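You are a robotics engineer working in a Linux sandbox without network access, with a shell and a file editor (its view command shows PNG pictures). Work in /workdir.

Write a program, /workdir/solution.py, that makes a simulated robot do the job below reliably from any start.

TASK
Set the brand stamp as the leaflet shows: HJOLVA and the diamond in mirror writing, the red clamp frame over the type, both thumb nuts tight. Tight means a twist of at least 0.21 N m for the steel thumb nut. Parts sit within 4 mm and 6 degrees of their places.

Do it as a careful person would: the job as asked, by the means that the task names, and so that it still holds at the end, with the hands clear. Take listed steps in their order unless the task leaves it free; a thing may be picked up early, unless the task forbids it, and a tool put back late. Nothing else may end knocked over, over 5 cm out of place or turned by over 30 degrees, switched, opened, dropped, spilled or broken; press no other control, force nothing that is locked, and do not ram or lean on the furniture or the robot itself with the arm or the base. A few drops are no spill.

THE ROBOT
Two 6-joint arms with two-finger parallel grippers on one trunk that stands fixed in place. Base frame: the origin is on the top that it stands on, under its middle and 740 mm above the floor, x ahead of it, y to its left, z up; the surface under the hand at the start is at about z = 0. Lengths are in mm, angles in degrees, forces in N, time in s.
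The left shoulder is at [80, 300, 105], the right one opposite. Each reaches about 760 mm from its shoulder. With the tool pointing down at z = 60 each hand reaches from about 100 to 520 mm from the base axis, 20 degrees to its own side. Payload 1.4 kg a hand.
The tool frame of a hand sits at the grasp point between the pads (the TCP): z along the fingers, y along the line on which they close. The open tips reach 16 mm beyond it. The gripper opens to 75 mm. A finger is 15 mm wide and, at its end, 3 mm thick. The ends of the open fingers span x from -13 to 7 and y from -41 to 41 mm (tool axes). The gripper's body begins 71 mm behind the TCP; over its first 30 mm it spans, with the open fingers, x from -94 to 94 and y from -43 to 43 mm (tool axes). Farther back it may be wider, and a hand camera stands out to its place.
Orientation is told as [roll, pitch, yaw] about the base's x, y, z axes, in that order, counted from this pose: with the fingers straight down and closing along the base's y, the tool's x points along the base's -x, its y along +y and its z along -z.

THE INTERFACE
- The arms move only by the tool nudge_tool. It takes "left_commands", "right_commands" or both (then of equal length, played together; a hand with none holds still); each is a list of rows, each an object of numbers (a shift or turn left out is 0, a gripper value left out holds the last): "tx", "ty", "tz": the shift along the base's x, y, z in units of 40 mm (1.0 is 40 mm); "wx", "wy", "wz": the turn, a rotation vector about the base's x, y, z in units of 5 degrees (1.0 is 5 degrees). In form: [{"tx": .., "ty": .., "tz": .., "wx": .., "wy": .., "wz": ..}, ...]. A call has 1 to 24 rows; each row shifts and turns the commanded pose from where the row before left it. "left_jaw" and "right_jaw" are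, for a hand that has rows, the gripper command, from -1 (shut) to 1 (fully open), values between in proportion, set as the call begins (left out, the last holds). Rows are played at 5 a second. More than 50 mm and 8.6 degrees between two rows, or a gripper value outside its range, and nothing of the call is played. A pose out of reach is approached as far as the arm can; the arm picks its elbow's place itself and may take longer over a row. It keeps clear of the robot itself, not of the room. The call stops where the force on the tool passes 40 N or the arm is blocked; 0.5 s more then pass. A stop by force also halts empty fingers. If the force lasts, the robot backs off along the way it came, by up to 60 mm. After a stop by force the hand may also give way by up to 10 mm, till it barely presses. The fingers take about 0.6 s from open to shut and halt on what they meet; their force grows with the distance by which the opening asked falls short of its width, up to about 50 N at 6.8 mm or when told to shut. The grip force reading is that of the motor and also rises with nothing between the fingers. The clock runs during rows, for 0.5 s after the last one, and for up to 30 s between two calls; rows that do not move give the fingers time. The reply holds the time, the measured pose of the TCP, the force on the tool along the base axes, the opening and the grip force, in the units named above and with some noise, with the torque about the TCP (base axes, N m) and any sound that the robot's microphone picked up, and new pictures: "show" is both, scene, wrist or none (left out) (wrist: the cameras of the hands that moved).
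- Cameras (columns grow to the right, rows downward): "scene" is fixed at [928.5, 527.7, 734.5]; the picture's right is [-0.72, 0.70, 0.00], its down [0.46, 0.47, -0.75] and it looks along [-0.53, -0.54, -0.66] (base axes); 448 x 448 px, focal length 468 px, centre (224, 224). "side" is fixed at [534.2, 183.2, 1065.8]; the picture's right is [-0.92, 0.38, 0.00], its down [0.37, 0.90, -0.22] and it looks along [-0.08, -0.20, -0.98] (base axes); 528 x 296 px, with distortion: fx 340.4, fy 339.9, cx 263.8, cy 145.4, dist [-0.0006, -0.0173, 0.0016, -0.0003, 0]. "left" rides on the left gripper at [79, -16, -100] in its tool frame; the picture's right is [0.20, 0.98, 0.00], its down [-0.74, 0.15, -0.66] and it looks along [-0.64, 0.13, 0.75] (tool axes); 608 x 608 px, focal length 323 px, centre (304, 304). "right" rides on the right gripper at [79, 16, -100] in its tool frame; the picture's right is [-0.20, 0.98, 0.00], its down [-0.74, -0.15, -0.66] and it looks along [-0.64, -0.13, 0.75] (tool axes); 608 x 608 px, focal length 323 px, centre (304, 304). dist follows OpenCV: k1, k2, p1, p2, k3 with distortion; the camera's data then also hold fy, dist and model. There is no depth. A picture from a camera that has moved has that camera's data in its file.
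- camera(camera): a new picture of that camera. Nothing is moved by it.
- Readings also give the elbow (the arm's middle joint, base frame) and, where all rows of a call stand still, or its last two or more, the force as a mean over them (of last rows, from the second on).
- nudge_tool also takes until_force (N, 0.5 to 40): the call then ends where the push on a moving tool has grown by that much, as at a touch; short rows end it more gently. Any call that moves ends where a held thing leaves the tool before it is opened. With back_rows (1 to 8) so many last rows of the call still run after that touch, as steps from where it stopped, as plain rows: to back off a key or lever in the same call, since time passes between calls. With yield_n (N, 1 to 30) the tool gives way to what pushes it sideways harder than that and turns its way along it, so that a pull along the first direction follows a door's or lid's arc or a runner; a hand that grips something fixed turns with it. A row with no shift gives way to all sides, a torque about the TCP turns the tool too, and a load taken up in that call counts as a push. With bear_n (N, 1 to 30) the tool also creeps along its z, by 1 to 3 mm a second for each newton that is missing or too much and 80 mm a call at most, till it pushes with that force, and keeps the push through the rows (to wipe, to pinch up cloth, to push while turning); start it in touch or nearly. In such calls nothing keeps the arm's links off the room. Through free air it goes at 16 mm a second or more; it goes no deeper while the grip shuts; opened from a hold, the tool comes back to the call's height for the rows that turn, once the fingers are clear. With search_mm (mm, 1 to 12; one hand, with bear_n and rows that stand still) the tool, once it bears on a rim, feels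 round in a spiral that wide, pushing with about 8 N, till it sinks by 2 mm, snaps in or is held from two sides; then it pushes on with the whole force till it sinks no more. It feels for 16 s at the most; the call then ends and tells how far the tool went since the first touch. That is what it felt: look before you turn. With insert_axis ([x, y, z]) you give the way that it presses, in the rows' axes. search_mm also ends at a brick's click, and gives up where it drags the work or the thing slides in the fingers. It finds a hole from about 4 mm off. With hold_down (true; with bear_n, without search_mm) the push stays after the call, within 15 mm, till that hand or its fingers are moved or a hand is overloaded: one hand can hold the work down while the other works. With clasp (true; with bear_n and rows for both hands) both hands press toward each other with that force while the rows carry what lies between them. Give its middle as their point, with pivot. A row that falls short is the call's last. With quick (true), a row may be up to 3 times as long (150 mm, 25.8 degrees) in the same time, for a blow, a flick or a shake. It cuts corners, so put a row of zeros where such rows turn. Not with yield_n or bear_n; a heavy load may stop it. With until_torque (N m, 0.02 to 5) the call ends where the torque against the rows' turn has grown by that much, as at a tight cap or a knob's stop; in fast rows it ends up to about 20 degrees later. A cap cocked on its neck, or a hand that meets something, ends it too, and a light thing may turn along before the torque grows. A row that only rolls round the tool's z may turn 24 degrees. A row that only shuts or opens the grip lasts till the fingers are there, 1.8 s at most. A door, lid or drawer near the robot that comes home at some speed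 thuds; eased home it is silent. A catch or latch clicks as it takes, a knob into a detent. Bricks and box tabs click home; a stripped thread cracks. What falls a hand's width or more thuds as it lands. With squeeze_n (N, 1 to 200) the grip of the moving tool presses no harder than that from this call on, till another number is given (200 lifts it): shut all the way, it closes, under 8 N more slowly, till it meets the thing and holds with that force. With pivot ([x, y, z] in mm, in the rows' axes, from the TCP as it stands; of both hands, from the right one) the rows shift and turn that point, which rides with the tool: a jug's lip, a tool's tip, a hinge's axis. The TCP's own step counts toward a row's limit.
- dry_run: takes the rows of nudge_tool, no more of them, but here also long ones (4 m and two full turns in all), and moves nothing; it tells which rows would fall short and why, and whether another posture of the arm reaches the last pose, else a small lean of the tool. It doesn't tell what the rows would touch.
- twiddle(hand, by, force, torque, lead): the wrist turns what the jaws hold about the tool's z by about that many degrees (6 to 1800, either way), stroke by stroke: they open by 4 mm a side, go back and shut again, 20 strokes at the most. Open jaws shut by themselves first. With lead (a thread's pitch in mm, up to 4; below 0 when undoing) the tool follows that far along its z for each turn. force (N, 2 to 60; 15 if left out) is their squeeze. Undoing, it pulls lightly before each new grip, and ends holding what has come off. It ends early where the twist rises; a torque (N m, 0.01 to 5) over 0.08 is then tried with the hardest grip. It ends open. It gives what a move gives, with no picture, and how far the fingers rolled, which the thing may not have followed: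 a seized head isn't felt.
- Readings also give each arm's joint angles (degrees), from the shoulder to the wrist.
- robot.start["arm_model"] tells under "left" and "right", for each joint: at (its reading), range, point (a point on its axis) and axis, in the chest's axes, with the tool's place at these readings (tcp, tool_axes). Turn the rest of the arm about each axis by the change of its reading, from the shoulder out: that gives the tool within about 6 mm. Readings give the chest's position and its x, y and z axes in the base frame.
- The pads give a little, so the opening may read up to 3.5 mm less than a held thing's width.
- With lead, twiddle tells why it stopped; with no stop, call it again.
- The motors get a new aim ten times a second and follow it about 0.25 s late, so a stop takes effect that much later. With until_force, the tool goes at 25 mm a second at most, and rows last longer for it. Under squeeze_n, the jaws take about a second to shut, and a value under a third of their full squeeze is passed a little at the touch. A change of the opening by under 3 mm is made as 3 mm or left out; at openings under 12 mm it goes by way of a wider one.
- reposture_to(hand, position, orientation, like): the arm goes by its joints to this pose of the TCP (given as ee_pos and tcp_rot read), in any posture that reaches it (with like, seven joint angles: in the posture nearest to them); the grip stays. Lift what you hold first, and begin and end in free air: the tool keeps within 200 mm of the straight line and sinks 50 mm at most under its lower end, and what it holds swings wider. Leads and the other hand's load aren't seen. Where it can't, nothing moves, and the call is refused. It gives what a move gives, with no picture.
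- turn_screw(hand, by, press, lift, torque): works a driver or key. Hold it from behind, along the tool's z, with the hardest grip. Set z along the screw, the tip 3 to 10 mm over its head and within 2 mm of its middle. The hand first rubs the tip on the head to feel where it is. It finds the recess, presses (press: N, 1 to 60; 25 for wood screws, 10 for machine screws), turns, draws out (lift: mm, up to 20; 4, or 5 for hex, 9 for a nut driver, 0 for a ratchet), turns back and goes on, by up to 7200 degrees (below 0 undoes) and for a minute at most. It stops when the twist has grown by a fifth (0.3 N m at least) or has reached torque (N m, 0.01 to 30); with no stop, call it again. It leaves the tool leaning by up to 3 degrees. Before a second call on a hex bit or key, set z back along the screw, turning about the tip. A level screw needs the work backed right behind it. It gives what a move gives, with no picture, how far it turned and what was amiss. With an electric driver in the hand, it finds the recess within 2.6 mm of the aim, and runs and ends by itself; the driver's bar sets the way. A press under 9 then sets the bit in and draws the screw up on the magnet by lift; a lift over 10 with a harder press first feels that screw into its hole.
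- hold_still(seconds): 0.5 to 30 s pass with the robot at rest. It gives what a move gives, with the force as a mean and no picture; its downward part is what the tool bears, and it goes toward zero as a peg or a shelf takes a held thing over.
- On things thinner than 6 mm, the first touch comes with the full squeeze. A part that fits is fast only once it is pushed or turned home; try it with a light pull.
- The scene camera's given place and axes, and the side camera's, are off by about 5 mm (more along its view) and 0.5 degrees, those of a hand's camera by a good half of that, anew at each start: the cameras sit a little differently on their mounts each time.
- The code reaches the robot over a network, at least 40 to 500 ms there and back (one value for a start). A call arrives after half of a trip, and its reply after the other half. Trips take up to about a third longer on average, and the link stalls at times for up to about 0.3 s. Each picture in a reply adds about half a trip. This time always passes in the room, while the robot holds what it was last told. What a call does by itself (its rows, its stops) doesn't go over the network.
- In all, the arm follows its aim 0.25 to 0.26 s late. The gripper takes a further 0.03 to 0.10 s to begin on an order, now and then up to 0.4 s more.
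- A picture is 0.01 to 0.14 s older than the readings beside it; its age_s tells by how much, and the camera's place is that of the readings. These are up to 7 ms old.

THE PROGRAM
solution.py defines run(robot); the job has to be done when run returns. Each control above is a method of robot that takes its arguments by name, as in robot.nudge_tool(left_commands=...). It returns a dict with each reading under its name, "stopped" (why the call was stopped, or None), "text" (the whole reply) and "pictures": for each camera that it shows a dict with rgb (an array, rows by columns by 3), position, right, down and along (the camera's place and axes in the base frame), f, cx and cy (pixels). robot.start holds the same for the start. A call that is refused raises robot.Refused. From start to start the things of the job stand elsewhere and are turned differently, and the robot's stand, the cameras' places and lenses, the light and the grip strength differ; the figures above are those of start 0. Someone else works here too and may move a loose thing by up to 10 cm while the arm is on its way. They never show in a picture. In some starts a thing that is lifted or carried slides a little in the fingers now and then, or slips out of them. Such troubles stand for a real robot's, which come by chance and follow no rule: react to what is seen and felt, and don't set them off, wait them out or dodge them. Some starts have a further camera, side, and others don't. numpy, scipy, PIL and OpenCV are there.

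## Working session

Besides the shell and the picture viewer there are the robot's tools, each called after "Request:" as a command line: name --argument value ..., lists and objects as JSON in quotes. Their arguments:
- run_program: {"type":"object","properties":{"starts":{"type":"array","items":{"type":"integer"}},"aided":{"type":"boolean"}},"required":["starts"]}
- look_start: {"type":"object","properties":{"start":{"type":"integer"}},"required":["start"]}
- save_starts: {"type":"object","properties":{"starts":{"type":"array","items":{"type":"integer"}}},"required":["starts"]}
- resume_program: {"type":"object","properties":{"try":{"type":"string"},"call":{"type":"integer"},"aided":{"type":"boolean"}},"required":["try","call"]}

Start 0 reads:
t: 0.0
left_ee_pos: [397.9, 292.9, 113.4]
left_tcp_rot: [-0.9, 0.4, 0.4]
left_ft_force: [-0.3, -0.2, 0.0]
left_ft_torque: [0.01, 0.01, 0.02]
left_width: 75.0
left_gripper_force: 0.1
left_joint angles: [0.6, 25.0, 0.0, 76.6, 78.8, 89.1, 1.0]
left_elbow: [192.0, 299.0, 344.1]
right_ee_pos: [389.0, -219.8, 121.8]
right_tcp_rot: [0.5, 0.9, 0.3]
right_ft_force: [0.1, 0.4, 0.4]
right_ft_torque: [0.01, -0.02, 0.0]
right_width: 75.0
right_gripper_force: 0.0
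right_joint angles: [11.9, 25.5, 0.0, 74.1, 81.2, 89.3, 11.5]
right_elbow: [191.0, -272.0, 343.0]
chest position: [-0.0, -0.0, 104.9]
chest axes: [[1.0, 0.0, 0.0], [0.0, 1.0, 0.0], [0.0, 0.0, 1.0]]
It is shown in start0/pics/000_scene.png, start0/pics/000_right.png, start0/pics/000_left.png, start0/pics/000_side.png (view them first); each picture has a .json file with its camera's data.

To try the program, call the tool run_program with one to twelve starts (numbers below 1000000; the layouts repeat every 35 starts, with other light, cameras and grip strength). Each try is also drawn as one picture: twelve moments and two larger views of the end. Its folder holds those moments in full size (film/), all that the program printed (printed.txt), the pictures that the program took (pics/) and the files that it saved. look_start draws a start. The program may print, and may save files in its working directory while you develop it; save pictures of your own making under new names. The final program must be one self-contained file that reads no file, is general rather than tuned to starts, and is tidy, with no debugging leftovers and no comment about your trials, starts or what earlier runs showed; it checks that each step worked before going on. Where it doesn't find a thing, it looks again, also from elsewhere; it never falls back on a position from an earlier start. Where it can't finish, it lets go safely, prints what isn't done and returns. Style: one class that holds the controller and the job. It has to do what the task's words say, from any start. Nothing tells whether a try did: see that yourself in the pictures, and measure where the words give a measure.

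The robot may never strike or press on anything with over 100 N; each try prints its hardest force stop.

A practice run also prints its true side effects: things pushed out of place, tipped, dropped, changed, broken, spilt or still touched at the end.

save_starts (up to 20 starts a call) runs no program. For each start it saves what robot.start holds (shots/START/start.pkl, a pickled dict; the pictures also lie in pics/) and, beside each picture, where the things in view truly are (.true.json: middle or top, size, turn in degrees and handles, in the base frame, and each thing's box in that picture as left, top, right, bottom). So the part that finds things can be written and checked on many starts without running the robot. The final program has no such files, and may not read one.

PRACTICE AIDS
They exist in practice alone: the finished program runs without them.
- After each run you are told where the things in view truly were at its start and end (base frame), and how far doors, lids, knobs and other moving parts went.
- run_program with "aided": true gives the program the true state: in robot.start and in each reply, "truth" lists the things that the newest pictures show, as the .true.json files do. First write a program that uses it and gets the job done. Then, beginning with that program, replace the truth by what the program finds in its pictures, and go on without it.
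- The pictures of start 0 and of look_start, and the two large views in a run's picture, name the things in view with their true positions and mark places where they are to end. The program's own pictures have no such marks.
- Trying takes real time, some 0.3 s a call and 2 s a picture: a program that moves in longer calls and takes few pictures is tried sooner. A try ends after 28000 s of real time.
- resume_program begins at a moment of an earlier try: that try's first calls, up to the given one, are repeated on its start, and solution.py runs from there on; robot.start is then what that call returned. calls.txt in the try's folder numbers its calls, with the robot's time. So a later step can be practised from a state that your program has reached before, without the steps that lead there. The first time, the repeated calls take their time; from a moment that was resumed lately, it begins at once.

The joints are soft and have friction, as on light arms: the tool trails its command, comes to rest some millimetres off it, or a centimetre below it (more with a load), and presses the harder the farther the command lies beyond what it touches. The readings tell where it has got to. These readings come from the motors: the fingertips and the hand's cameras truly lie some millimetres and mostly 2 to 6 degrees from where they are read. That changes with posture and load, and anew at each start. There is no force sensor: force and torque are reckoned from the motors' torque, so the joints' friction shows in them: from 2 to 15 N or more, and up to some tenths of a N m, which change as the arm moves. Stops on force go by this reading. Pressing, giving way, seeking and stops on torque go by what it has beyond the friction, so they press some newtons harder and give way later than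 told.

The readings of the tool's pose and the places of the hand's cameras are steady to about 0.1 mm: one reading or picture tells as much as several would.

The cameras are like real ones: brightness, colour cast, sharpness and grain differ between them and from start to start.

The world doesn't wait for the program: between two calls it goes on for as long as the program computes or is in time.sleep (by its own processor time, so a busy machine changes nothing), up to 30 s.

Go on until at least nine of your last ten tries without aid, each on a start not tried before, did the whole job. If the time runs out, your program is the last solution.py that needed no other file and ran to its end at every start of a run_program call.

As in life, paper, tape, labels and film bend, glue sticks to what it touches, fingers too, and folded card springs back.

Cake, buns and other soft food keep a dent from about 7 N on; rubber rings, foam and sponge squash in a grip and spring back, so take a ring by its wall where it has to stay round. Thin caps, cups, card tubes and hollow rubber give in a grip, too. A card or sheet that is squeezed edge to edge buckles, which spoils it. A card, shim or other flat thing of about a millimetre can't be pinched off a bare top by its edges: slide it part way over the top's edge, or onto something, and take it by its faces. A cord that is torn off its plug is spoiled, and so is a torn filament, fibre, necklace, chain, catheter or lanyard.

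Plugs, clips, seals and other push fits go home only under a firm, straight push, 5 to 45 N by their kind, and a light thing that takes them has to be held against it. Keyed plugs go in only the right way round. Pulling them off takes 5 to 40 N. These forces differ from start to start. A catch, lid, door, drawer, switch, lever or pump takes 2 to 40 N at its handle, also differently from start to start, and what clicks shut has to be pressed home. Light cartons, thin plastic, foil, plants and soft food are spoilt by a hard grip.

```bash
cd /workdir; ls -laR . | head -50; cat start0/pics/*.json; nproc; free -g; python3 -V
```

```text
.:
total 16
drwxr-xr-x  4 agent agent 4096 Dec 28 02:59 .
drwxr-xr-x 22 root  root  4096 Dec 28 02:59 ..
drwxr-xr-x  2 agent agent 4096 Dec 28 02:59 pics
drwxr-xr-x  3 agent agent 4096 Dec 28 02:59 start0

./pics:
total 8
drwxr-xr-x 2 agent agent 4096 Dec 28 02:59 .
drwxr-xr-x 4 agent agent 4096 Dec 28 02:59 ..

./start0:
total 12
drwxr-xr-x 3 agent agent 4096 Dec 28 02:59 .
drwxr-xr-x 4 agent agent 4096 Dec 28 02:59 ..
drwxr-xr-x 2 agent agent 4096 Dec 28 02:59 pics

./start0/pics:
total 1540
drwxr-xr-x 2 agent agent   4096 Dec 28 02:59 .
drwxr-xr-x 3 agent agent   4096 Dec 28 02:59 ..
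-rw-r--r-- 1 agent agent    193 Jan  1  1970 000_left.json
-rw-r--r-- 1 agent agent 386195 Jan  1  1970 000_left.png
-rw-r--r-- 1 agent agent    197 Jan  1  1970 000_right.json
-rw-r--r-- 1 agent agent 570577 Jan  1  1970 000_right.png
-rw-r--r-- 1 agent agent    194 Jan  1  1970 000_scene.json
-rw-r--r-- 1 agent agent 354681 Jan  1  1970 000_scene.png
-rw-r--r-- 1 agent agent    276 Jan  1  1970 000_side.json
-rw-r--r-- 1 agent agent 230741 Jan  1  1970 000_side.png
{"position": [320.0, 276.7, 214.5], "right": [-0.209, 0.9778, -0.0141], "down": [0.7427, 0.1681, 0.6481], "along": [0.6361, 0.125, -0.7614], "f": 322.7, "cx": 304.0, "cy": 304.0, "age_s": 0.03}{"position": [312.4, -205.2, 223.5], "right": [0.1972, 0.9804, 0.0055], "down": [0.7504, -0.1546, 0.6426], "along": [0.6308, -0.1226, -0.7661], "f": 322.7, "cx": 304.0, "cy": 304.0, "age_s": 0.053}{"position": [928.5, 527.7, 734.5], "right": [-0.7167, 0.6974, 0.0], "down": [0.4581, 0.4708, -0.754], "along": [-0.5258, -0.5404, -0.6569], "f": 468.1, "cx": 224.0, "cy": 224.0, "age_s": 0.076}{"position": [534.2, 183.2, 1065.8], "right": [-0.9234, 0.3837, 0.0], "down": [0.3747, 0.9018, -0.2154], "along": [-0.0827, -0.1989, -0.9765], "f": 340.4, "cx": 263.8, "cy": 145.4, "fy": 339.9, "dist": [-0.0006, -0.0173, 0.0016, -0.0003, 0], "model": "radial", "age_s": 0.099}2
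               total        used        free      shared  buff/cache   available
Mem:               3           0           3           0           0           3
Swap:              0           0           0
Python 3.13.15
```

View /workdir/start0/pics/000_scene.png

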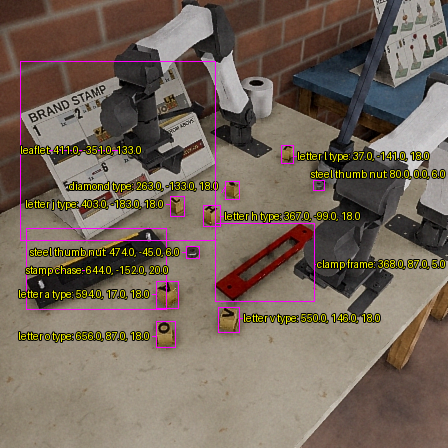

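View /workdir/start0/pics/000_right.png

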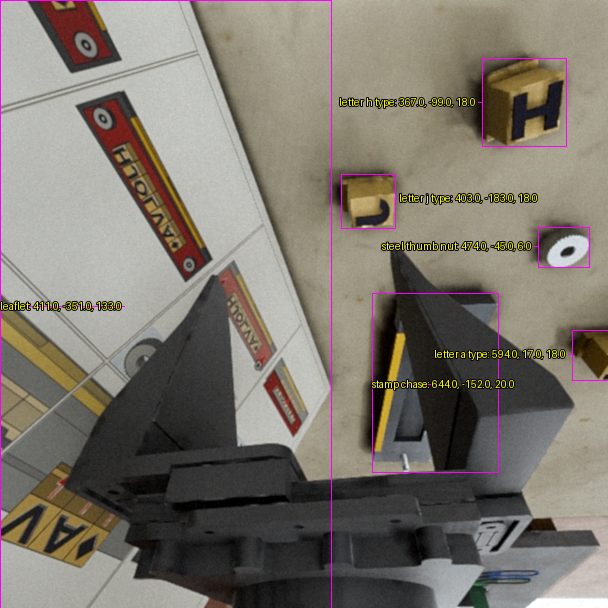

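View /workdir/start0/pics/000_left.png

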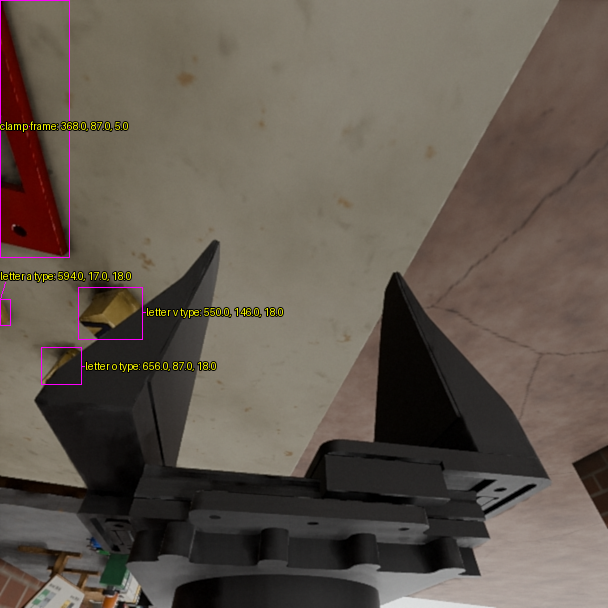

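View /workdir/start0/pics/000_side.png

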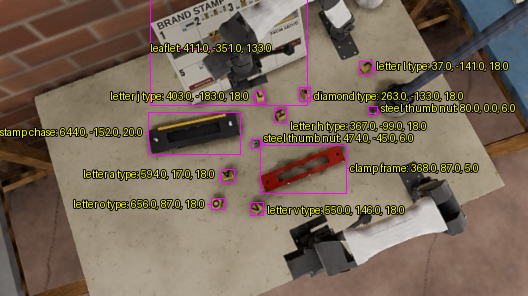

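Request:
save_starts --starts '[0,1,2,3,4,5,6,7,8,9,10,11,12,13,14,15,16,17,18,19]'

```text
shots/0: start.pkl, pics/000_scene.true.json, pics/000_right.true.json, pics/000_left.true.json, pics/000_side.true.json
shots/1: start.pkl, pics/000_scene.true.json, pics/000_right.true.json, pics/000_left.true.json, pics/000_side.true.json
shots/2: start.pkl, pics/000_scene.true.json, pics/000_right.true.json, pics/000_left.true.json, pics/000_side.true.json
shots/3: start.pkl, pics/000_scene.true.json, pics/000_right.true.json, pics/000_left.true.json, pics/000_side.true.json
shots/4: start.pkl, pics/000_scene.true.json, pics/000_right.true.json, pics/000_left.true.json, pics/000_side.true.json
shots/5: start.pkl, pics/000_scene.true.json, pics/000_right.true.json, pics/000_left.true.json, pics/000_side.true.json
shots/6: start.pkl, pics/000_scene.true.json, pics/000_right.true.json, pics/000_left.true.json, pics/000_side.true.json
shots/7: start.pkl, pics/000_scene.true.json, pics/000_right.true.json, pics/000_left.true.json, pics/000_side.true.json
shots/8: start.pkl, pics/000_scene.true.json, pics/000_right.true.json, pics/000_left.true.json, pics/000_side.true.json
shots/9: start.pkl, pics/000_scene.true.json, pics/000_right.true.json, pics/000_left.true.json, pics/000_side.true.json
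shots/10: start.pkl, pics/000_scene.true.json, pics/000_right.true.json, pics/000_left.true.json, pics/000_side.true.json
shots/11: start.pkl, pics/000_scene.true.json, pics/000_right.true.json, pics/000_left.true.json, pics/000_side.true.json
shots/12: start.pkl, pics/000_scene.true.json, pics/000_right.true.json, pics/000_left.true.json, pics/000_side.true.json
shots/13: start.pkl, pics/000_scene.true.json, pics/000_right.true.json, pics/000_left.true.json, pics/000_side.true.json
shots/14: start.pkl, pics/000_scene.true.json, pics/000_right.true.json, pics/000_left.true.json, pics/000_side.true.json
shots/15: start.pkl, pics/000_scene.true.json, pics/000_right.true.json, pics/000_left.true.json, pics/000_side.true.json
shots/16: start.pkl, pics/000_scene.true.json, pics/000_right.true.json, pics/000_left.true.json, pics/000_side.true.json
shots/17: start.pkl, pics/000_scene.true.json, pics/000_right.true.json, pics/000_left.true.json, pics/000_side.true.json
shots/18: start.pkl, pics/000_scene.true.json, pics/000_right.true.json, pics/000_left.true.json, pics/000_side.true.json
shots/19: start.pkl, pics/000_scene.true.json, pics/000_right.true.json, pics/000_left.true.json, pics/000_side.true.json
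```

Request:
save_starts --starts '[20,21,22,23,24,25,26,27,28,29,30,31,32,33,34]'

```text
shots/20: start.pkl, pics/000_scene.true.json, pics/000_right.true.json, pics/000_left.true.json, pics/000_side.true.json
shots/21: start.pkl, pics/000_scene.true.json, pics/000_right.true.json, pics/000_left.true.json, pics/000_side.true.json
shots/22: start.pkl, pics/000_scene.true.json, pics/000_right.true.json, pics/000_left.true.json, pics/000_side.true.json
shots/23: start.pkl, pics/000_scene.true.json, pics/000_right.true.json, pics/000_left.true.json, pics/000_side.true.json
shots/24: start.pkl, pics/000_scene.true.json, pics/000_right.true.json, pics/000_left.true.json, pics/000_side.true.json
shots/25: start.pkl, pics/000_scene.true.json, pics/000_right.true.json, pics/000_left.true.json, pics/000_side.true.json
shots/26: start.pkl, pics/000_scene.true.json, pics/000_right.true.json, pics/000_left.true.json, pics/000_side.true.json
shots/27: start.pkl, pics/000_scene.true.json, pics/000_right.true.json, pics/000_left.true.json, pics/000_side.true.json
shots/28: start.pkl, pics/000_scene.true.json, pics/000_right.true.json, pics/000_left.true.json, pics/000_side.true.json
shots/29: start.pkl, pics/000_scene.true.json, pics/000_right.true.json, pics/000_left.true.json, pics/000_side.true.json
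shots/30: start.pkl, pics/000_scene.true.json, pics/000_right.true.json, pics/000_left.true.json, pics/000_side.true.json
shots/31: start.pkl, pics/000_scene.true.json, pics/000_right.true.json, pics/000_left.true.json, pics/000_side.true.json
shots/32: start.pkl, pics/000_scene.true.json, pics/000_right.true.json, pics/000_left.true.json, pics/000_side.true.json
shots/33: start.pkl, pics/000_scene.true.json, pics/000_right.true.json, pics/000_left.true.json, pics/000_side.true.json
shots/34: start.pkl, pics/000_scene.true.json, pics/000_right.true.json, pics/000_left.true.json, pics/000_side.true.json
```

```bash
cd /workdir; ls -R shots/0; for c in scene right left side; do cat shots/0/pics/000_$c.true.json; echo; done; python3 -c "
import pickle
d=pickle.load(open('shots/0/start.pkl','rb'))
for k,v in d.items():
    if k=='pictures':
        for c,p in v.items(): print(c,{a:(b if a!='rgb' else b.shape) for a,b in p.items()})
    else: print(k,repr(v))
"; pip list 2>/dev/null
```

```text
shots/0:
pics
start.pkl

shots/0/pics:
000_left.json
000_left.png
000_left.true.json
000_right.json
000_right.png
000_right.true.json
000_scene.json
000_scene.png
000_scene.true.json
000_side.json
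000_side.png
000_side.true.json
{"time_s": 0.0, "things": [{"name": "stamp chase", "centre": [644.0, -152.0, 20.0], "size": [284.0, 76.0, 39.0], "yaw": -10.0, "tilt": 0, "foot_top_z": [0.0, 39.0], "box": [26, 228, 166, 309]}, {"name": "diamond type", "centre": [263.0, -133.0, 18.0], "size": [18.0, 34.0, 36.0], "yaw": 11.0, "tilt": 0, "foot_top_z": [0.0, 36.0], "box": [225, 181, 239, 199]}, {"name": "letter a type", "centre": [594.0, 17.0, 18.0], "size": [29.0, 34.0, 36.0], "yaw": -3.0, "tilt": 0, "foot_top_z": [0.0, 36.0], "box": [156, 281, 178, 308]}, {"name": "letter v type", "centre": [550.0, 146.0, 18.0], "size": [26.0, 34.0, 36.0], "yaw": -149.0, "tilt": 0, "foot_top_z": [0.0, 36.0], "box": [218, 307, 239, 332]}, {"name": "letter l type", "centre": [37.0, -141.0, 18.0], "size": [22.0, 34.0, 36.0], "yaw": -72.0, "tilt": 0, "foot_top_z": [0.0, 36.0], "box": [281, 145, 293, 163]}, {"name": "letter o type", "centre": [656.0, 87.0, 18.0], "size": [28.0, 34.0, 36.0], "yaw": -126.0, "tilt": 0, "foot_top_z": [0.0, 36.0], "box": [156, 321, 175, 347]}, {"name": "letter j type", "centre": [403.0, -183.0, 18.0], "size": [20.0, 34.0, 36.0], "yaw": 174.0, "tilt": 0, "foot_top_z": [0.0, 36.0], "box": [170, 196, 184, 216]}, {"name": "letter h type", "centre": [367.0, -99.0, 18.0], "size": [25.0, 34.0, 36.0], "yaw": -84.0, "tilt": 0, "foot_top_z": [0.0, 36.0], "box": [203, 205, 220, 226]}, {"name": "clamp frame", "centre": [368.0, 87.0, 5.0], "size": [272.0, 54.0, 9.0], "yaw": -1.0, "tilt": 0, "foot_top_z": [0.0, 9.0], "box": [215, 223, 314, 301]}, {"name": "steel thumb nut", "centre": [474.0, -45.0, 6.0], "size": [28.0, 28.0, 12.0], "yaw": -89.0, "tilt": 0, "foot_top_z": [0.0, 12.0], "box": [186, 246, 199, 258]}, {"name": "steel thumb nut", "centre": [80.0, 0.0, 6.0], "size": [28.0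, 28.0, 12.0], "yaw": -148.0, "tilt": 0, "foot_top_z": [0.0, 12.0], "box": [313, 180, 324, 190]}, {"name": "leaflet", "centre": [411.0, -351.0, 133.0], "size": [420.0, 193.0, 265.0], "yaw": -177.0, "tilt": 0, "foot_top_z": [0.0, 265.0], "box": [20, 61, 215, 240]}]}
{"time_s": 0.0, "things": [{"name": "stamp chase", "centre": [644.0, -152.0, 20.0], "size": [284.0, 76.0, 39.0], "yaw": -10.0, "tilt": 0, "foot_top_z": [0.0, 39.0], "box": [372, 293, 498, 472]}, {"name": "diamond type", "centre": [263.0, -133.0, 18.0], "size": [18.0, 34.0, 36.0], "yaw": 11.0, "tilt": 0, "foot_top_z": [0.0, 36.0]}, {"name": "letter a type", "centre": [594.0, 17.0, 18.0], "size": [29.0, 34.0, 36.0], "yaw": -3.0, "tilt": 0, "foot_top_z": [0.0, 36.0], "box": [572, 330, 608, 380]}, {"name": "letter v type", "centre": [550.0, 146.0, 18.0], "size": [26.0, 34.0, 36.0], "yaw": -149.0, "tilt": 0, "foot_top_z": [0.0, 36.0]}, {"name": "letter l type", "centre": [37.0, -141.0, 18.0], "size": [22.0, 34.0, 36.0], "yaw": -72.0, "tilt": 0, "foot_top_z": [0.0, 36.0]}, {"name": "letter o type", "centre": [656.0, 87.0, 18.0], "size": [28.0, 34.0, 36.0], "yaw": -126.0, "tilt": 0, "foot_top_z": [0.0, 36.0]}, {"name": "letter j type", "centre": [403.0, -183.0, 18.0], "size": [20.0, 34.0, 36.0], "yaw": 174.0, "tilt": 0, "foot_top_z": [0.0, 36.0], "box": [341, 174, 395, 228]}, {"name": "letter h type", "centre": [367.0, -99.0, 18.0], "size": [25.0, 34.0, 36.0], "yaw": -84.0, "tilt": 0, "foot_top_z": [0.0, 36.0], "box": [482, 58, 566, 146]}, {"name": "clamp frame", "centre": [368.0, 87.0, 5.0], "size": [272.0, 54.0, 9.0], "yaw": -1.0, "tilt": 0, "foot_top_z": [0.0, 9.0]}, {"name": "steel thumb nut", "centre": [474.0, -45.0, 6.0], "size": [28.0, 28.0, 12.0], "yaw": -89.0, "tilt": 0, "foot_top_z": [0.0, 12.0], "box": [538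, 227, 589, 267]}, {"name": "steel thumb nut", "centre": [80.0, 0.0, 6.0], "size": [28.0, 28.0, 12.0], "yaw": -148.0, "tilt": 0, "foot_top_z": [0.0, 12.0]}, {"name": "leaflet", "centre": [411.0, -351.0, 133.0], "size": [420.0, 193.0, 265.0], "yaw": -177.0, "tilt": 0, "foot_top_z": [0.0, 265.0], "box": [0, 0, 331, 608]}]}
{"time_s": 0.0, "things": [{"name": "stamp chase", "centre": [644.0, -152.0, 20.0], "size": [284.0, 76.0, 39.0], "yaw": -10.0, "tilt": 0, "foot_top_z": [0.0, 39.0]}, {"name": "diamond type", "centre": [263.0, -133.0, 18.0], "size": [18.0, 34.0, 36.0], "yaw": 11.0, "tilt": 0, "foot_top_z": [0.0, 36.0]}, {"name": "letter a type", "centre": [594.0, 17.0, 18.0], "size": [29.0, 34.0, 36.0], "yaw": -3.0, "tilt": 0, "foot_top_z": [0.0, 36.0], "box": [0, 299, 10, 325]}, {"name": "letter v type", "centre": [550.0, 146.0, 18.0], "size": [26.0, 34.0, 36.0], "yaw": -149.0, "tilt": 0, "foot_top_z": [0.0, 36.0], "box": [78, 287, 142, 339]}, {"name": "letter l type", "centre": [37.0, -141.0, 18.0], "size": [22.0, 34.0, 36.0], "yaw": -72.0, "tilt": 0, "foot_top_z": [0.0, 36.0]}, {"name": "letter o type", "centre": [656.0, 87.0, 18.0], "size": [28.0, 34.0, 36.0], "yaw": -126.0, "tilt": 0, "foot_top_z": [0.0, 36.0], "box": [41, 347, 81, 384]}, {"name": "letter j type", "centre": [403.0, -183.0, 18.0], "size": [20.0, 34.0, 36.0], "yaw": 174.0, "tilt": 0, "foot_top_z": [0.0, 36.0]}, {"name": "letter h type", "centre": [367.0, -99.0, 18.0], "size": [25.0, 34.0, 36.0], "yaw": -84.0, "tilt": 0, "foot_top_z": [0.0, 36.0]}, {"name": "clamp frame", "centre": [368.0, 87.0, 5.0], "size": [272.0, 54.0, 9.0], "yaw": -1.0, "tilt": 0, "foot_top_z": [0.0, 9.0], "box": [0, 0, 69, 257]}, {"name": "steel thumb nut", "centre": [474.0, -45.0, 6.0], "size": [28.0, 28.0, 12.0], "yaw": -89.0, "tilt":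 0, "foot_top_z": [0.0, 12.0]}, {"name": "steel thumb nut", "centre": [80.0, 0.0, 6.0], "size": [28.0, 28.0, 12.0], "yaw": -148.0, "tilt": 0, "foot_top_z": [0.0, 12.0]}, {"name": "leaflet", "centre": [411.0, -351.0, 133.0], "size": [420.0, 193.0, 265.0], "yaw": -177.0, "tilt": 0, "foot_top_z": [0.0, 265.0]}]}
{"time_s": 0.0, "things": [{"name": "stamp chase", "centre": [644.0, -152.0, 20.0], "size": [284.0, 76.0, 39.0], "yaw": -10.0, "tilt": 0, "foot_top_z": [0.0, 39.0], "box": [148, 112, 240, 154]}, {"name": "diamond type", "centre": [263.0, -133.0, 18.0], "size": [18.0, 34.0, 36.0], "yaw": 11.0, "tilt": 0, "foot_top_z": [0.0, 36.0], "box": [299, 87, 310, 101]}, {"name": "letter a type", "centre": [594.0, 17.0, 18.0], "size": [29.0, 34.0, 36.0], "yaw": -3.0, "tilt": 0, "foot_top_z": [0.0, 36.0], "box": [221, 169, 234, 182]}, {"name": "letter v type", "centre": [550.0, 146.0, 18.0], "size": [26.0, 34.0, 36.0], "yaw": -149.0, "tilt": 0, "foot_top_z": [0.0, 36.0], "box": [250, 202, 263, 215]}, {"name": "letter l type", "centre": [37.0, -141.0, 18.0], "size": [22.0, 34.0, 36.0], "yaw": -72.0, "tilt": 0, "foot_top_z": [0.0, 36.0], "box": [359, 61, 372, 74]}, {"name": "letter o type", "centre": [656.0, 87.0, 18.0], "size": [28.0, 34.0, 36.0], "yaw": -126.0, "tilt": 0, "foot_top_z": [0.0, 36.0], "box": [211, 198, 224, 209]}, {"name": "letter j type", "centre": [403.0, -183.0, 18.0], "size": [20.0, 34.0, 36.0], "yaw": 174.0, "tilt": 0, "foot_top_z": [0.0, 36.0], "box": [255, 90, 264, 103]}, {"name": "letter h type", "centre": [367.0, -99.0, 18.0], "size": [25.0, 34.0, 36.0], "yaw": -84.0, "tilt": 0, "foot_top_z": [0.0, 36.0], "box": [274, 108, 286, 122]}, {"name": "clamp frame", "centre": [368.0, 87.0, 5.0], "size": [272.0, 54.0, 9.0], "yaw": -1.0, "tilt": 0, "foot_top_z": [0.0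, 9.0], "box": [260, 145, 346, 193]}, {"name": "steel thumb nut", "centre": [474.0, -45.0, 6.0], "size": [28.0, 28.0, 12.0], "yaw": -89.0, "tilt": 0, "foot_top_z": [0.0, 12.0], "box": [251, 139, 260, 148]}, {"name": "steel thumb nut", "centre": [80.0, 0.0, 6.0], "size": [28.0, 28.0, 12.0], "yaw": -148.0, "tilt": 0, "foot_top_z": [0.0, 12.0], "box": [368, 106, 377, 115]}, {"name": "leaflet", "centre": [411.0, -351.0, 133.0], "size": [420.0, 193.0, 265.0], "yaw": -177.0, "tilt": 0, "foot_top_z": [0.0, 265.0], "box": [150, -7, 307, 105]}]}
stopped None
text 't: 0.0\nleft_ee_pos: [397.9, 292.9, 113.4]\nleft_tcp_rot: [-0.9, 0.4, 0.4]\nleft_ft_force: [-0.3, -0.2, 0.0]\nleft_ft_torque: [0.01, 0.01, 0.02]\nleft_width: 75.0\nleft_gripper_force: 0.1\nleft_joint angles: [0.6, 25.0, 0.0, 76.6, 78.8, 89.1, 1.0]\nleft_elbow: [192.0, 299.0, 344.1]\nright_ee_pos: [389.0, -219.8, 121.8]\nright_tcp_rot: [0.5, 0.9, 0.3]\nright_ft_force: [0.1, 0.4, 0.4]\nright_ft_torque: [0.01, -0.02, 0.0]\nright_width: 75.0\nright_gripper_force: 0.0\nright_joint angles: [11.9, 25.5, 0.0, 74.1, 81.2, 89.3, 11.5]\nright_elbow: [191.0, -272.0, 343.0]\nchest position: [-0.0, -0.0, 104.9]\nchest axes: [[1.0, 0.0, 0.0], [0.0, 1.0, 0.0], [0.0, 0.0, 1.0]]'
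t 0.0
left_ee_pos [397.9, 292.9, 113.4]
left_tcp_rot [-0.9, 0.4, 0.4]
left_ft_force [-0.3, -0.2, 0.0]
left_ft_torque [0.01, 0.01, 0.02]
left_width 75.0
left_gripper_force 0.1
left_joint angles [0.6, 25.0, 0.0, 76.6, 78.8, 89.1, 1.0]
left_elbow [192.0, 299.0, 344.1]
right_ee_pos [389.0, -219.8, 121.8]
right_tcp_rot [0.5, 0.9, 0.3]
right_ft_force [0.1, 0.4, 0.4]
right_ft_torque [0.01, -0.02, 0.0]
right_width 75.0
right_gripper_force 0.0
right_joint angles [11.9, 25.5, 0.0, 74.1, 81.2, 89.3, 11.5]
right_elbow [191.0, -272.0, 343.0]
chest position [-0.0, -0.0, 104.9]
chest axes [[1.0, 0.0, 0.0], [0.0, 1.0, 0.0], [0.0, 0.0, 1.0]]
scene {'position': array([928.5, 527.7, 734.5]), 'right': array([-0.7167,  0.6974,  0.    ]), 'down': array([ 0.4581,  0.4708, -0.754 ]), 'along': array([-0.5258, -0.5404, -0.6569]), 'f': 468.1, 'cx': 224.0, 'cy': 224.0, 'age_s': 0.076, 'rgb': (448, 448, 3)}
right {'position': array([ 312.4, -205.2,  223.5]), 'right': array([0.1972, 0.9804, 0.0055]), 'down': array([ 0.7504, -0.1546,  0.6426]), 'along': array([ 0.6308, -0.1226, -0.7661]), 'f': 322.7, 'cx': 304.0, 'cy': 304.0, 'age_s': 0.053, 'rgb': (608, 608, 3)}
left {'position': array([320. , 276.7, 214.5]), 'right': array([-0.209 ,  0.9778, -0.0141]), 'down': array([0.7427, 0.1681, 0.6481]), 'along': array([ 0.6361,  0.125 , -0.7614]), 'f': 322.7, 'cx': 304.0, 'cy': 304.0, 'age_s': 0.03, 'rgb': (608, 608, 3)}
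side {'position': array([ 534.2,  183.2, 1065.8]), 'right': array([-0.9234,  0.3837,  0.    ]), 'down': array([ 0.3747,  0.9018, -0.2154]), 'along': array([-0.0827, -0.1989, -0.9765]), 'f': 340.4, 'cx': 263.8, 'cy': 145.4, 'fy': 339.9, 'dist': array([-0.0006, -0.0173,  0.0016, -0.0003,  0.    ]), 'model': 'radial', 'age_s': 0.099, 'rgb': (296, 528, 3)}
arm_model {'left': {'at': [0.63, 25.04, 0.0, 76.6, 78.78, 89.06, 1.0], 'range': [[-148.0, 173.0], [-88.0, 118.0], [0.0, 0.0], [2.0, 175.0], [-88.0, 88.0], [2.0, 178.0], [-118.0, 118.0]], 'point': [[60.0, 300.0, -40.9], [80.0, 299.8, 0.0], [80.0, 299.8, 0.0], [191.7, 298.5, 239.2], [443.8, 295.8, 248.6], [482.7, 295.4, 174.3], [443.0, 295.2, 139.3]], 'axis': [[0.0, 0.0, -1.0], [0.0109, 0.9999, 0.0], [0.0, 0.0, 0.0], [0.0109, 0.9999, 0.0], [0.0109, 0.9999, 0.0], [0.9999, -0.0109, -0.0073], [0.0075, 0.0163, 0.9998]], 'slides': [False, False, False, False, False, False, False], 'tcp': [398.0, 292.8, 8.6], 'tool_axes': [[-1.0, -0.0065, 0.0076], [-0.0066, 0.9998, -0.0163], [-0.0075, -0.0163, -0.9998]]}, 'right': {'at': [11.87, 25.48, 0.0, 74.11, 81.22, 89.31, 11.52], 'range': [[-148.0, 173.0], [-88.0, 118.0], [0.0, 0.0], [2.0, 175.0], [-88.0, 88.0], [2.0, 178.0], [-118.0, 118.0]], 'point': [[60.0, -300.0, -40.9], [79.6, -295.9, 0.0], [79.6, -295.9, 0.0], [190.7, -272.5, 238.4], [436.9, -220.7, 256.7], [474.5, -212.9, 182.1], [435.3, -220.7, 147.4]], 'axis': [[0.0, 0.0, 1.0], [-0.2057, 0.9786, 0.0], [0.0, 0.0, 0.0], [-0.2057, 0.9786, 0.0], [-0.2057, 0.9786, 0.0], [-0.9785, -0.2057, 0.0143], [-0.0165, 0.0089, -0.9998]], 'slides': [False, False, False, False, False, False, False], 'tcp': [389.1, -219.8, 17.1], 'tool_axes': [[-0.9998, -0.0061, 0.0164], [-0.0059, 0.9999, 0.009], [-0.0165, 0.0089, -0.9998]]}}
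```

```bash
cd /workdir; cat > tab.py <<'E'
import json,pickle,glob
for s in range(35):
    T={}
    d=pickle.load(open(f'shots/{s}/start.pkl','rb'))
    th=json.load(open(f'shots/{s}/pics/000_scene.true.json'))['things']
    print('---',s,[k for k in ('scene','side','left','right') if k in d], 'scene',d['scene']['position'],d['scene']['f'],d['scene']['rgb'].shape,'L',d['left_ee_pos'],'R',d['right_ee_pos'], d['left']['f'], d['left']['rgb'].shape)
    print('   ','; '.join(f"{t['name'].replace('letter ','').replace(' type','').replace('steel thumb ','')} {[int(x) for x in t['centre']]} {int(t['yaw'])}"+('' if t['tilt']==0 else f" tilt{t['tilt']}") for t in th))
E
python3 tab.py; python3 -c "
import numpy, scipy, cv2, PIL; print(numpy.__version__, scipy.__version__, cv2.__version__, PIL.__version__)"; python3 -c "import matplotlib" ; python3 -c "import torch"; python3 -c "import sklearn"; which gcc g++ cc
```

```text
2.3.5 1.16.1 4.12.0 12.3.0Traceback (most recent call last):
  File "/workdir/tab.py", line 6, in <module>
    print('---',s,[k for k in ('scene','side','left','right') if k in d], 'scene',d['scene']['position'],d['scene']['f'],d['scene']['rgb'].shape,'L',d['left_ee_pos'],'R',d['right_ee_pos'], d['left']['f'], d['left']['rgb'].shape)
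                                                                                  ~^^^^^^^^^
KeyError: 'scene'
Traceback (most recent call last):
  File "<string>", line 1, in <module>
    import matplotlib
ModuleNotFoundError: No module named 'matplotlib'
Traceback (most recent call last):
  File "<string>", line 1, in <module>
    import torch
ModuleNotFoundError: No module named 'torch'
Traceback (most recent call last):
  File "<string>", line 1, in <module>
    import sklearn
ModuleNotFoundError: No module named 'sklearn'
which: no gcc in (/usr/local/sbin:/usr/local/bin:/usr/sbin:/usr/bin:/sbin:/bin)
which: no g++ in (/usr/local/sbin:/usr/local/bin:/usr/sbin:/usr/bin:/sbin:/bin)
which: no cc in (/usr/local/sbin:/usr/local/bin:/usr/sbin:/usr/bin:/sbin:/bin)
```

```bash
cd /workdir; cat > tab.py <<'E'
import json,pickle,glob
for s in range(35):
    T={}
    d=pickle.load(open(f'shots/{s}/start.pkl','rb'))
    P=d['pictures']
    th=json.load(open(f'shots/{s}/pics/000_scene.true.json'))['things']
    print('---',s,list(P), 'scene',P['scene']['position'],P['scene']['f'],P['scene']['rgb'].shape,'side',P['side']['position'] if 'side' in P else None,'L',d['left_ee_pos'],'R',d['right_ee_pos'], P['left']['f'], P['left']['rgb'].shape)
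    print('   ','; '.join(f"{t['name'].replace('letter ','').replace(' type','').replace('steel thumb ','').replace('stamp ','').replace('clamp ','')} {','.join(str(int(x)) for x in t['centre'][:2])} {int(t['yaw'])}"+('' if t['tilt']==0 else f" tilt{t['tilt']}") for t in th))
E
python3 tab.py
```

```text
--- 0 ['scene', 'right', 'left', 'side'] scene [928.5 527.7 734.5] 468.1 (448, 448, 3) side [ 534.2  183.2 1065.8] L [397.9, 292.9, 113.4] R [389.0, -219.8, 121.8] 322.7 (608, 608, 3)
    chase 644,-152 -10; diamond 263,-133 11; a 594,17 -3; v 550,146 -149; l 37,-141 -72; o 656,87 -126; j 403,-183 174; h 367,-99 -84; frame 368,87 -1; nut 474,-45 -89; nut 80,0 -148; leaflet 411,-351 -177
--- 1 ['scene', 'right', 'left', 'side'] scene [-382.  -876.9  824. ] 615.4 (448, 448, 3) side [ 137.8  -52.5 1087.5] L [396.5, 292.5, 112.7] R [398.3, -294.7, 121.1] 322.7 (608, 608, 3)
    chase 382,43 -90; diamond 333,-362 -162; a 447,-221 70; v 373,314 -141; l 193,-100 11; o 266,228 29; j 478,-9 32; h 422,411 -152; frame 138,94 3; nut 395,253 80; nut 229,13 83; trial roll 690,-500 -130; leaflet 657,20 -88
--- 2 ['scene', 'right', 'left', 'side'] scene [555.8 516.1 922.3] 506.9 (448, 448, 3) side [  10.  -164.  1058.1] L [396.7, 292.9, 104.8] R [398.5, -293.7, 123.2] 322.7 (608, 608, 3)
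    chase 394,69 -104; diamond 522,-272 -174; a 396,-156 30; v 308,320 -150; l 270,-275 -60; o 514,51 23; j 161,38 -109; h 374,277 160; frame 270,1 91; nut 416,389 24; nut 340,-169 -106; leaflet 649,109 -90; trial roll 690,-500 -130
--- 3 ['scene', 'right', 'left', 'side'] scene [957.6 361.1 765.3] 522.7 (448, 448, 3) side [356.  240.3 985.8] L [398.9, 293.1, 112.8] R [387.1, -220.1, 122.5] 322.7 (608, 608, 3)
    chase 659,14 0; diamond 438,-39 -40; a 359,-159 90; v 565,-192 90; l 189,-114 -115; o 522,-119 -151; j 152,-2 7; h 477,-205 80; frame 247,93 -170; nut 474,20 103; nut 274,-27 -165; leaflet 444,-352 -177
--- 4 ['scene', 'right', 'left', 'side'] scene [-213.4 -508.6  703.2] 450.9 (448, 448, 3) side [  33.9  194.2 1062.8] L [398.2, 293.6, 113.3] R [398.0, -294.6, 121.6] 322.7 (608, 608, 3)
    chase 323,69 -96; diamond 480,-113 -116; a 131,-28 92; v 450,219 147; l 257,-133 89; o 344,479 -51; j 447,-4 53; h 160,365 -56; frame 215,100 -90; nut 427,149 -117; nut 333,-118 -60; leaflet 591,145 -89; trial roll 640,-450 -130
--- 5 ['scene', 'right', 'left', 'side'] scene [569.8 623.2 799. ] 463.5 (448, 448, 3) side [ 108.4   29.6 1037.4] L [265.5, 468.5, 113.0] R [399.0, -294.2, 121.4] 322.7 (608, 608, 3)
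    chase 397,107 -94; diamond 315,-132 168; a 450,-196 150; v 355,469 71; l 425,-137 -71; o 436,357 73; j 233,-108 64; h 480,292 -14; frame 212,207 116; nut 238,404 -88; nut 304,-33 86; trial roll 690,-400 -130
--- 6 ['scene', 'right', 'left', 'side'] scene [  61.1 -541.3  816.9] 576.5 (448, 448, 3) side [ 107.7  134.6 1067.6] L [397.1, 293.5, 112.7] R [397.5, -293.4, 121.3] 322.7 (608, 608, 3)
    chase 380,50 -90; diamond 266,-260 -70; a 434,-257 130; v 295,182 155; l 332,-306 -96; o 292,436 149; j 429,-143 175; h 494,80 -2; frame 136,90 -92; nut 482,158 -22; nut 229,-32 117; leaflet 638,63 -93; trial roll 690,-500 -130
--- 7 ['scene', 'right', 'left', 'side'] scene [ -75.3 -373.2  927.6] 539.6 (448, 448, 3) side [ 279.   197.4 1109. ] L [198.8, 521.5, 112.5] R [398.3, -293.9, 122.1] 322.7 (608, 608, 3)
    chase 401,241 -92; diamond 184,120 176; a 165,-92 -175; v 156,412 -150; l 238,-41 81; o 403,502 108; j 399,-111 102; h 459,495 151; frame 292,221 -87; nut 310,416 151; nut 222,243 -174; trial roll 690,-350 -130
--- 8 ['scene', 'right', 'left', 'side'] scene [-93.9 633.7 824.8] 455.4 (448, 448, 3) side [  57.3  -70.3 1082. ] L [398.2, 292.9, 109.4] R [399.2, -294.0, 121.6] 322.7 (608, 608, 3)
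    chase 170,29 -110; diamond 311,-224 126; a 498,-282 153; v 279,365 -102; l 400,-141 47; o 168,391 -48; j 373,-218 118; h 341,220 59; frame 362,42 -72; nut 371,362 -112; nut 180,-241 77; leaflet 638,96 -85; trial roll 690,-500 -130
--- 9 ['scene', 'right', 'left', 'side'] scene [ 589.9 -444.1  785.2] 405.5 (448, 448, 3) side [  90.7   46.  1033.3] L [398.3, 293.4, 115.1] R [398.0, -293.5, 122.6] 322.7 (608, 608, 3)
    chase 387,56 89; diamond 173,-14 66; a 301,-131 -129; v 321,408 102; l 463,-101 73; o 479,7 -153; j 174,-120 -47; h 497,156 72; frame 190,224 91; nut 300,66 53; nut 493,-185 107; leaflet 649,97 -92; trial roll 690,-500 -130
--- 10 ['scene', 'right', 'left', 'side'] scene [ 743.7 -369.9  829.5] 531.8 (448, 448, 3) side [  82.  -333.3 1263.3] L [387.0, 220.4, 123.3] R [398.4, -294.3, 122.0] 322.7 (608, 608, 3)
    chase 306,83 -10; diamond 609,161 -134; a 491,114 -154; v 123,-9 56; l 662,88 -136; o 406,-121 29; j 467,197 -175; h 113,86 -18; frame 376,-34 -1; nut 297,187 -18; nut 461,-179 -131; leaflet 478,340 -4
--- 11 ['scene', 'right', 'left', 'side'] scene [-251.2  669.3 1101.6] 615.4 (448, 448, 3) side [   4.7 -110.1  993.7] L [398.3, 293.3, 114.4] R [397.9, -293.0, 122.1] 322.7 (608, 608, 3)
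    chase 412,20 81; diamond 268,-130 -153; a 420,-251 -48; v 388,377 148; l 328,-228 -140; o 386,252 -37; j 198,-81 153; h 462,270 -6; frame 273,122 -95; nut 172,323 74; nut 157,8 116; leaflet 614,17 -86; trial roll 690,-500 -130
--- 12 ['scene', 'right', 'left', 'side'] scene [-695.5 -201.9  920.8] 615.4 (448, 448, 3) side [  79.2  186.5 1082.3] L [398.2, 294.1, 125.4] R [306.0, -294.2, 124.7] 322.7 (608, 608, 3)
    chase 406,97 -138; diamond 269,-71 -34; a 248,183 84; v 587,144 -123; l 500,57 -156; o 452,355 117; j 184,246 55; h 605,234 -83; frame 320,147 -137; nut 450,272 88; nut 162,-63 -169; trial roll 276,-488 -175; leaflet 577,-84 -137
--- 13 ['scene', 'right', 'left', 'side'] scene [-132.5 -262.   845.2] 556.9 (448, 448, 3) side [ 400.1 -147.8 1344.1] L [397.1, 292.6, 112.8] R [399.2, -293.8, 121.3] 322.7 (608, 608, 3)
    chase 366,59 -97; diamond 313,-233 -176; a 448,-149 -150; v 181,286 50; l 173,-8 124; o 423,265 -25; j 364,-136 -10; h 370,352 -95; frame 246,47 -89; nut 321,269 -19; nut 106,-82 164; leaflet 629,107 -98
--- 14 ['scene', 'right', 'left', 'side'] scene [-612.2 -219.5  805. ] 615.4 (448, 448, 3) side [ 313.4  304.3 1010.5] L [397.6, 294.3, 112.7] R [398.7, -293.3, 121.5] 322.7 (608, 608, 3)
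    chase 462,139 -141; diamond 245,262 -119; a 252,-26 -87; v 501,359 -82; l 159,3 63; o 312,237 71; j 333,-84 -28; h 611,134 -2; frame 362,188 -133; nut 380,396 -130; nut 238,-158 80; leaflet 665,-37 -133
--- 15 ['scene', 'right', 'left', 'side'] scene [ 330.6 1159.7 1101.6] 615.4 (448, 448, 3) side [ 132.8  286.4 1114.8] L [398.3, 292.8, 110.3] R [398.8, -293.9, 121.4] 322.7 (608, 608, 3)
    chase 402,132 -139; diamond 393,-150 107; a 185,207 53; v 518,394 -41; l 194,76 -125; o 288,205 -74; j 244,19 -49; h 666,320 54; frame 423,464 -112; nut 571,156 -14; nut 295,-17 125; trial roll 276,-488 -175; leaflet 634,-16 -128
--- 16 ['scene', 'right', 'left', 'side'] scene [582.1 486.1 815.6] 491.8 (448, 448, 3) side [ 44.6 -54.7 982.9] L [398.5, 293.1, 117.5] R [398.6, -293.8, 124.9] 322.7 (608, 608, 3)
    chase 370,32 94; diamond 476,-67 41; a 471,7 28; v 332,288 -40; l 489,107 -52; o 127,239 -13; j 340,-212 41; h 422,315 -128; frame 251,63 -87; nut 161,341 -25; nut 182,-78 -22; leaflet 643,61 -92; trial roll 690,-500 -130
--- 17 ['scene', 'right', 'left', 'side'] scene [ 640.5 -518.3  759.8] 541.8 (448, 448, 3) side [-43.8  -7.7 957.9] L [398.3, 292.3, 113.2] R [398.4, -293.2, 121.2] 322.7 (608, 608, 3)
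    chase 391,23 -86; diamond 113,0 -107; a 297,-324 159; v 411,305 -108; l 144,-244 -93; o 209,193 -109; j 374,-295 -141; h 206,-7 158; frame 279,102 -93; nut 504,207 77; nut 490,52 62; leaflet 649,-24 -91; trial roll 690,-500 -130
--- 18 ['scene', 'right', 'left', 'side'] scene [988.1 372.7 740.6] 413.6 (448, 448, 3) side [332.7 381.2 970. ] L [398.1, 293.6, 122.2] R [387.7, -219.7, 121.9] 322.7 (608, 608, 3)
    chase 400,-69 -177; diamond 197,-14 -97; a 449,-167 19; v 641,20 111; l 156,-72 61; o 627,-172 38; j 396,-224 73; h 689,-93 -18; frame 348,164 -150; nut 573,103 3; nut 350,-162 154; leaflet 396,-359 180
--- 19 ['scene', 'right', 'left', 'side'] scene [ 668.8 -383.6  792. ] 504.6 (448, 448, 3) side [  90.2  -58.4 1026.2] L [395.2, 293.4, 118.1] R [399.0, -293.1, 121.2] 322.7 (608, 608, 3)
    chase 371,111 -100; diamond 472,-65 154; a 542,-155 -75; v 169,265 -69; l 403,-145 94; o 273,273 170; j 305,-179 112; h 476,158 178; frame 205,73 -73; nut 325,450 -112; nut 107,-88 19; leaflet 618,127 -90; trial roll 690,-450 -130
--- 20 ['scene', 'right', 'left', 'side'] scene [-461.7 -792.  1308.3] 615.4 (448, 448, 3) side [ 70.4  -4.8 996.6] L [397.9, 293.3, 113.1] R [398.8, -293.4, 121.1] 322.7 (608, 608, 3)
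    chase 390,14 -86; diamond 478,16 37; a 313,-232 53; v 399,394 -70; l 195,-160 -29; o 341,333 31; j 305,-150 158; h 431,214 131; frame 247,226 -175; nut 471,102 -83; nut 390,-238 -25; leaflet 638,41 -85; trial roll 690,-500 -130
--- 21 ['scene', 'right', 'left', 'side'] scene [-118.6 -338.6  877. ] 517.9 (448, 448, 3) side [ 360.8  379.7 1375.7] L [397.0, 293.0, 116.9] R [397.1, -293.4, 123.6] 322.7 (608, 608, 3)
    chase 386,114 89; diamond 482,-33 -142; a 407,-101 -54; v 251,335 -22; l 380,-160 -52; o 436,434 148; j 227,-189 -8; h 328,425 -133; frame 181,92 -107; nut 456,367 -156; nut 297,99 -140; leaflet 636,115 -88; trial roll 690,-450 -130
--- 22 ['scene', 'right', 'left', 'side'] scene [  99.7 -421.1  851.3] 484.2 (448, 448, 3) side [ 461.    78.6 1007.9] L [398.8, 292.4, 112.3] R [398.7, -294.2, 121.0] 322.7 (608, 608, 3)
    chase 367,104 90; diamond 593,-95 -28; a 268,-54 131; v 196,169 -4; l 297,-137 35; o 213,356 -95; j 460,131 -19; h 159,263 -53; frame 277,156 -90; nut 364,307 -50; nut 185,25 117; leaflet 652,178 -88; trial roll 690,-400 -130
--- 23 ['scene', 'right', 'left', 'side'] scene [1051.   661.   994.2] 615.4 (448, 448, 3) side [426.4 198.5 996.1] L [397.8, 293.3, 116.2] R [299.9, -242.3, 124.8] 322.7 (608, 608, 3)
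    chase 470,-158 -167; diamond 337,-55 22; a 525,104 -49; v 711,42 129; l 203,-61 75; o 489,-44 166; j 208,64 -48; h 377,122 38; frame 447,25 -180; nut 701,-141 -57; nut 244,-149 168; leaflet 454,-353 -177; trial roll -100,-390 140
--- 24 ['scene', 'right', 'left', 'side'] scene [-140.4 -383.8  815.1] 486.0 (448, 448, 3) side [ 120.8  111.9 1042.5] L [396.7, 293.1, 112.4] R [398.1, -293.7, 120.7] 322.7 (608, 608, 3)
    chase 441,222 -77; diamond 234,-15 -7; a 396,-350 57; v 374,-62 -28; l 309,-76 -119; o 298,198 -178; j 493,-71 89; h 441,1 117; frame 343,-195 8; nut 273,411 -142; nut 267,-353 -162; leaflet 648,45 -94
--- 25 ['scene', 'right', 'left', 'side'] scene [  -12.1 -1044.8  1368.6] 615.4 (448, 448, 3) side [ -23.4  227.2 1369. ] L [398.5, 293.4, 113.6] R [398.5, -293.7, 121.2] 322.7 (608, 608, 3)
    chase 394,94 -85; diamond 345,-319 -12; a 316,-133 144; v 258,154 103; l 498,111 -82; o 322,366 -32; j 314,-221 -54; h 261,412 -98; frame 210,-28 102; nut 478,374 23; nut 434,-98 32; leaflet 649,32 -88; trial roll 690,-500 -130
--- 26 ['scene', 'right', 'left', 'side'] scene [-281.1  319.9  672.7] 505.4 (448, 448, 3) side [ 103.4 -357.4 1389.3] L [306.0, 293.1, 124.9] R [397.9, -293.1, 122.4] 322.7 (608, 608, 3)
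    chase 400,37 132; diamond 329,-9 -125; a 480,-214 -152; v 179,-51 85; l 612,-351 -21; o 59,129 -18; j 407,-209 94; h 219,84 90; frame 380,-328 -52; nut 148,39 -30; nut 586,-184 -117; leaflet 573,127 -49
--- 27 ['scene', 'right', 'left', 'side'] scene [-282.8 1261.6 1143. ] 615.4 (448, 448, 3) side [-107.7   84.8 1017.8] L [398.5, 293.2, 113.3] R [397.4, -294.4, 122.1] 322.7 (608, 608, 3)
    chase 330,50 -90; diamond 438,-5 -104; a 396,-245 -11; v 183,288 -123; l 475,107 -29; o 92,18 54; j 104,-167 -102; h 293,261 -177; frame 219,16 -78; nut 312,394 9; nut 236,-354 -93; leaflet 610,138 -89; trial roll 640,-500 -130
--- 28 ['scene', 'right', 'left', 'side'] scene [ 647.7  700.9 1045.5] 615.4 (448, 448, 3) side [-25.  -39.7 994.1] L [398.0, 294.2, 109.0] R [398.1, -294.2, 125.4] 322.7 (608, 608, 3)
    chase 363,50 -84; diamond 207,-125 60; a 330,-172 55; v 459,39 158; l 316,-277 124; o 328,273 107; j 155,4 23; h 457,116 -174; frame 265,50 -90; nut 185,160 -137; nut 485,-201 -82; leaflet 609,62 -88; trial roll 690,-500 -130
--- 29 ['scene', 'right', 'left', 'side'] scene [-1026.3   -92.5  1064.7] 615.4 (448, 448, 3) side [ 514.7  250.1 1436. ] L [398.1, 293.0, 113.1] R [398.7, -293.9, 121.3] 322.7 (608, 608, 3)
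    chase 438,115 -134; diamond 161,225 18; a 427,-30 108; v 495,13 -77; l 245,137 -167; o 681,208 -24; j 251,-20 152; h 592,156 42; frame 409,368 -169; nut 542,307 -87; nut 287,-121 -36; trial roll 276,-488 -175; leaflet 653,-38 -139
--- 30 ['scene', 'right', 'left', 'side'] scene [-274.3 -190.8  720.2] 556.6 (448, 448, 3) side [ 317.4  519.4 1353. ] L [398.4, 293.0, 124.1] R [306.1, -294.1, 125.4] 322.7 (608, 608, 3)
    chase 491,56 -124; diamond 261,-4 -167; a 304,-56 149; v 645,199 -12; l 206,69 117; o 537,390 -138; j 151,-19 0; h 313,268 -28; frame 375,153 -118; nut 314,400 -27; nut 209,-90 -12; trial roll 276,-488 -175; leaflet 566,-155 -135
--- 31 ['scene', 'right', 'left', 'side'] scene [-419.6  893.4 1338.4] 615.4 (448, 448, 3) side [ 109.    35.5 1039.3] L [397.0, 293.2, 112.3] R [398.7, -293.6, 121.2] 322.7 (608, 608, 3)
    chase 406,71 -90; diamond 348,-362 49; a 529,-185 -59; v 314,296 131; l 236,-135 28; o 151,192 -84; j 170,-217 -9; h 492,196 133; frame 276,44 -101; nut 170,54 163; nut 138,-134 -58; leaflet 640,75 -91; trial roll 690,-500 -130
--- 32 ['scene', 'right', 'left', 'side'] scene [1244.9  178.5  622.2] 508.5 (448, 448, 3) side [ 321.3  258.8 1019.8] L [397.6, 293.3, 113.2] R [388.6, -220.1, 121.6] 322.7 (608, 608, 3)
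    chase 404,-84 -169; diamond 181,-223 -41; a 322,-198 38; v 535,208 -173; l 472,147 -37; o 748,-2 2; j 197,-144 -103; h 644,-176 122; frame 452,30 180; nut 799,131 37; nut 222,158 -15; leaflet 455,-356 -178
--- 33 ['scene', 'right', 'left', 'side'] scene [-138.6 -402.4  856.6] 537.0 (448, 448, 3) side [  62.3  182.7 1013.3] L [396.5, 293.6, 109.8] R [398.2, -293.1, 121.1] 322.7 (608, 608, 3)
    chase 371,27 -92; diamond 311,-310 -140; a 149,-66 177; v 469,112 41; l 466,-109 -76; o 381,226 -75; j 207,-123 168; h 467,267 -138; frame 232,119 -95; nut 420,322 -82; nut 280,-124 41; leaflet 624,47 -85; trial roll 690,-500 -130
--- 34 ['scene', 'right', 'left', 'side'] scene [1108.9  445.4  633.3] 372.4 (448, 448, 3) side [ 350.   214.5 1078.6] L [397.0, 293.1, 113.4] R [387.7, -220.1, 122.0] 322.7 (608, 608, 3)
    chase 468,-94 -174; diamond 277,-245 -9; a 137,-32 86; v 588,-191 -37; l 124,-116 -98; o 676,-93 -76; j 370,179 14; h 598,107 135; frame 505,24 176; nut 466,152 122; nut 242,128 -18; leaflet 571,-342 -178
```

```bash
cd /workdir; mkdir -p v; cat > mont.py <<'E'
import sys,pickle,cv2,numpy as np
def mont(ims,cols,size=None):
    if size: ims=[cv2.resize(i,size,interpolation=cv2.INTER_AREA) for i in ims]
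    h=max(i.shape[0] for i in ims); w=max(i.shape[1] for i in ims)
    rows=(len(ims)+cols-1)//cols
    out=np.zeros((rows*h,cols*w,3),np.uint8)
    for k,i in enumerate(ims):
        out[k//cols*h:k//cols*h+i.shape[0],k%cols*w:k%cols*w+i.shape[1]]=i
    return out
if __name__=='__main__':
    cam=sys.argv[1]; ss=[int(x) for x in sys.argv[2].split(',')]
    ims=[]
    for s in ss:
        im=pickle.load(open(f'shots/{s}/start.pkl','rb'))['pictures'][cam]['rgb'][:,:,::-1].copy()
        cv2.putText(im,str(s),(5,20),0,0.7,(0,255,255),2); ims.append(im)
    cv2.imwrite(sys.argv[3],mont(ims,int(sys.argv[4])))
E
python3 mont.py scene 1,2,3,4,5,6,7,8,9,10,11,12 v/a.png 4; python3 mont.py side 1,2,3,4,5,6,7,8,9,10,11,12 v/b.png 3
```

```text
(no output)
```

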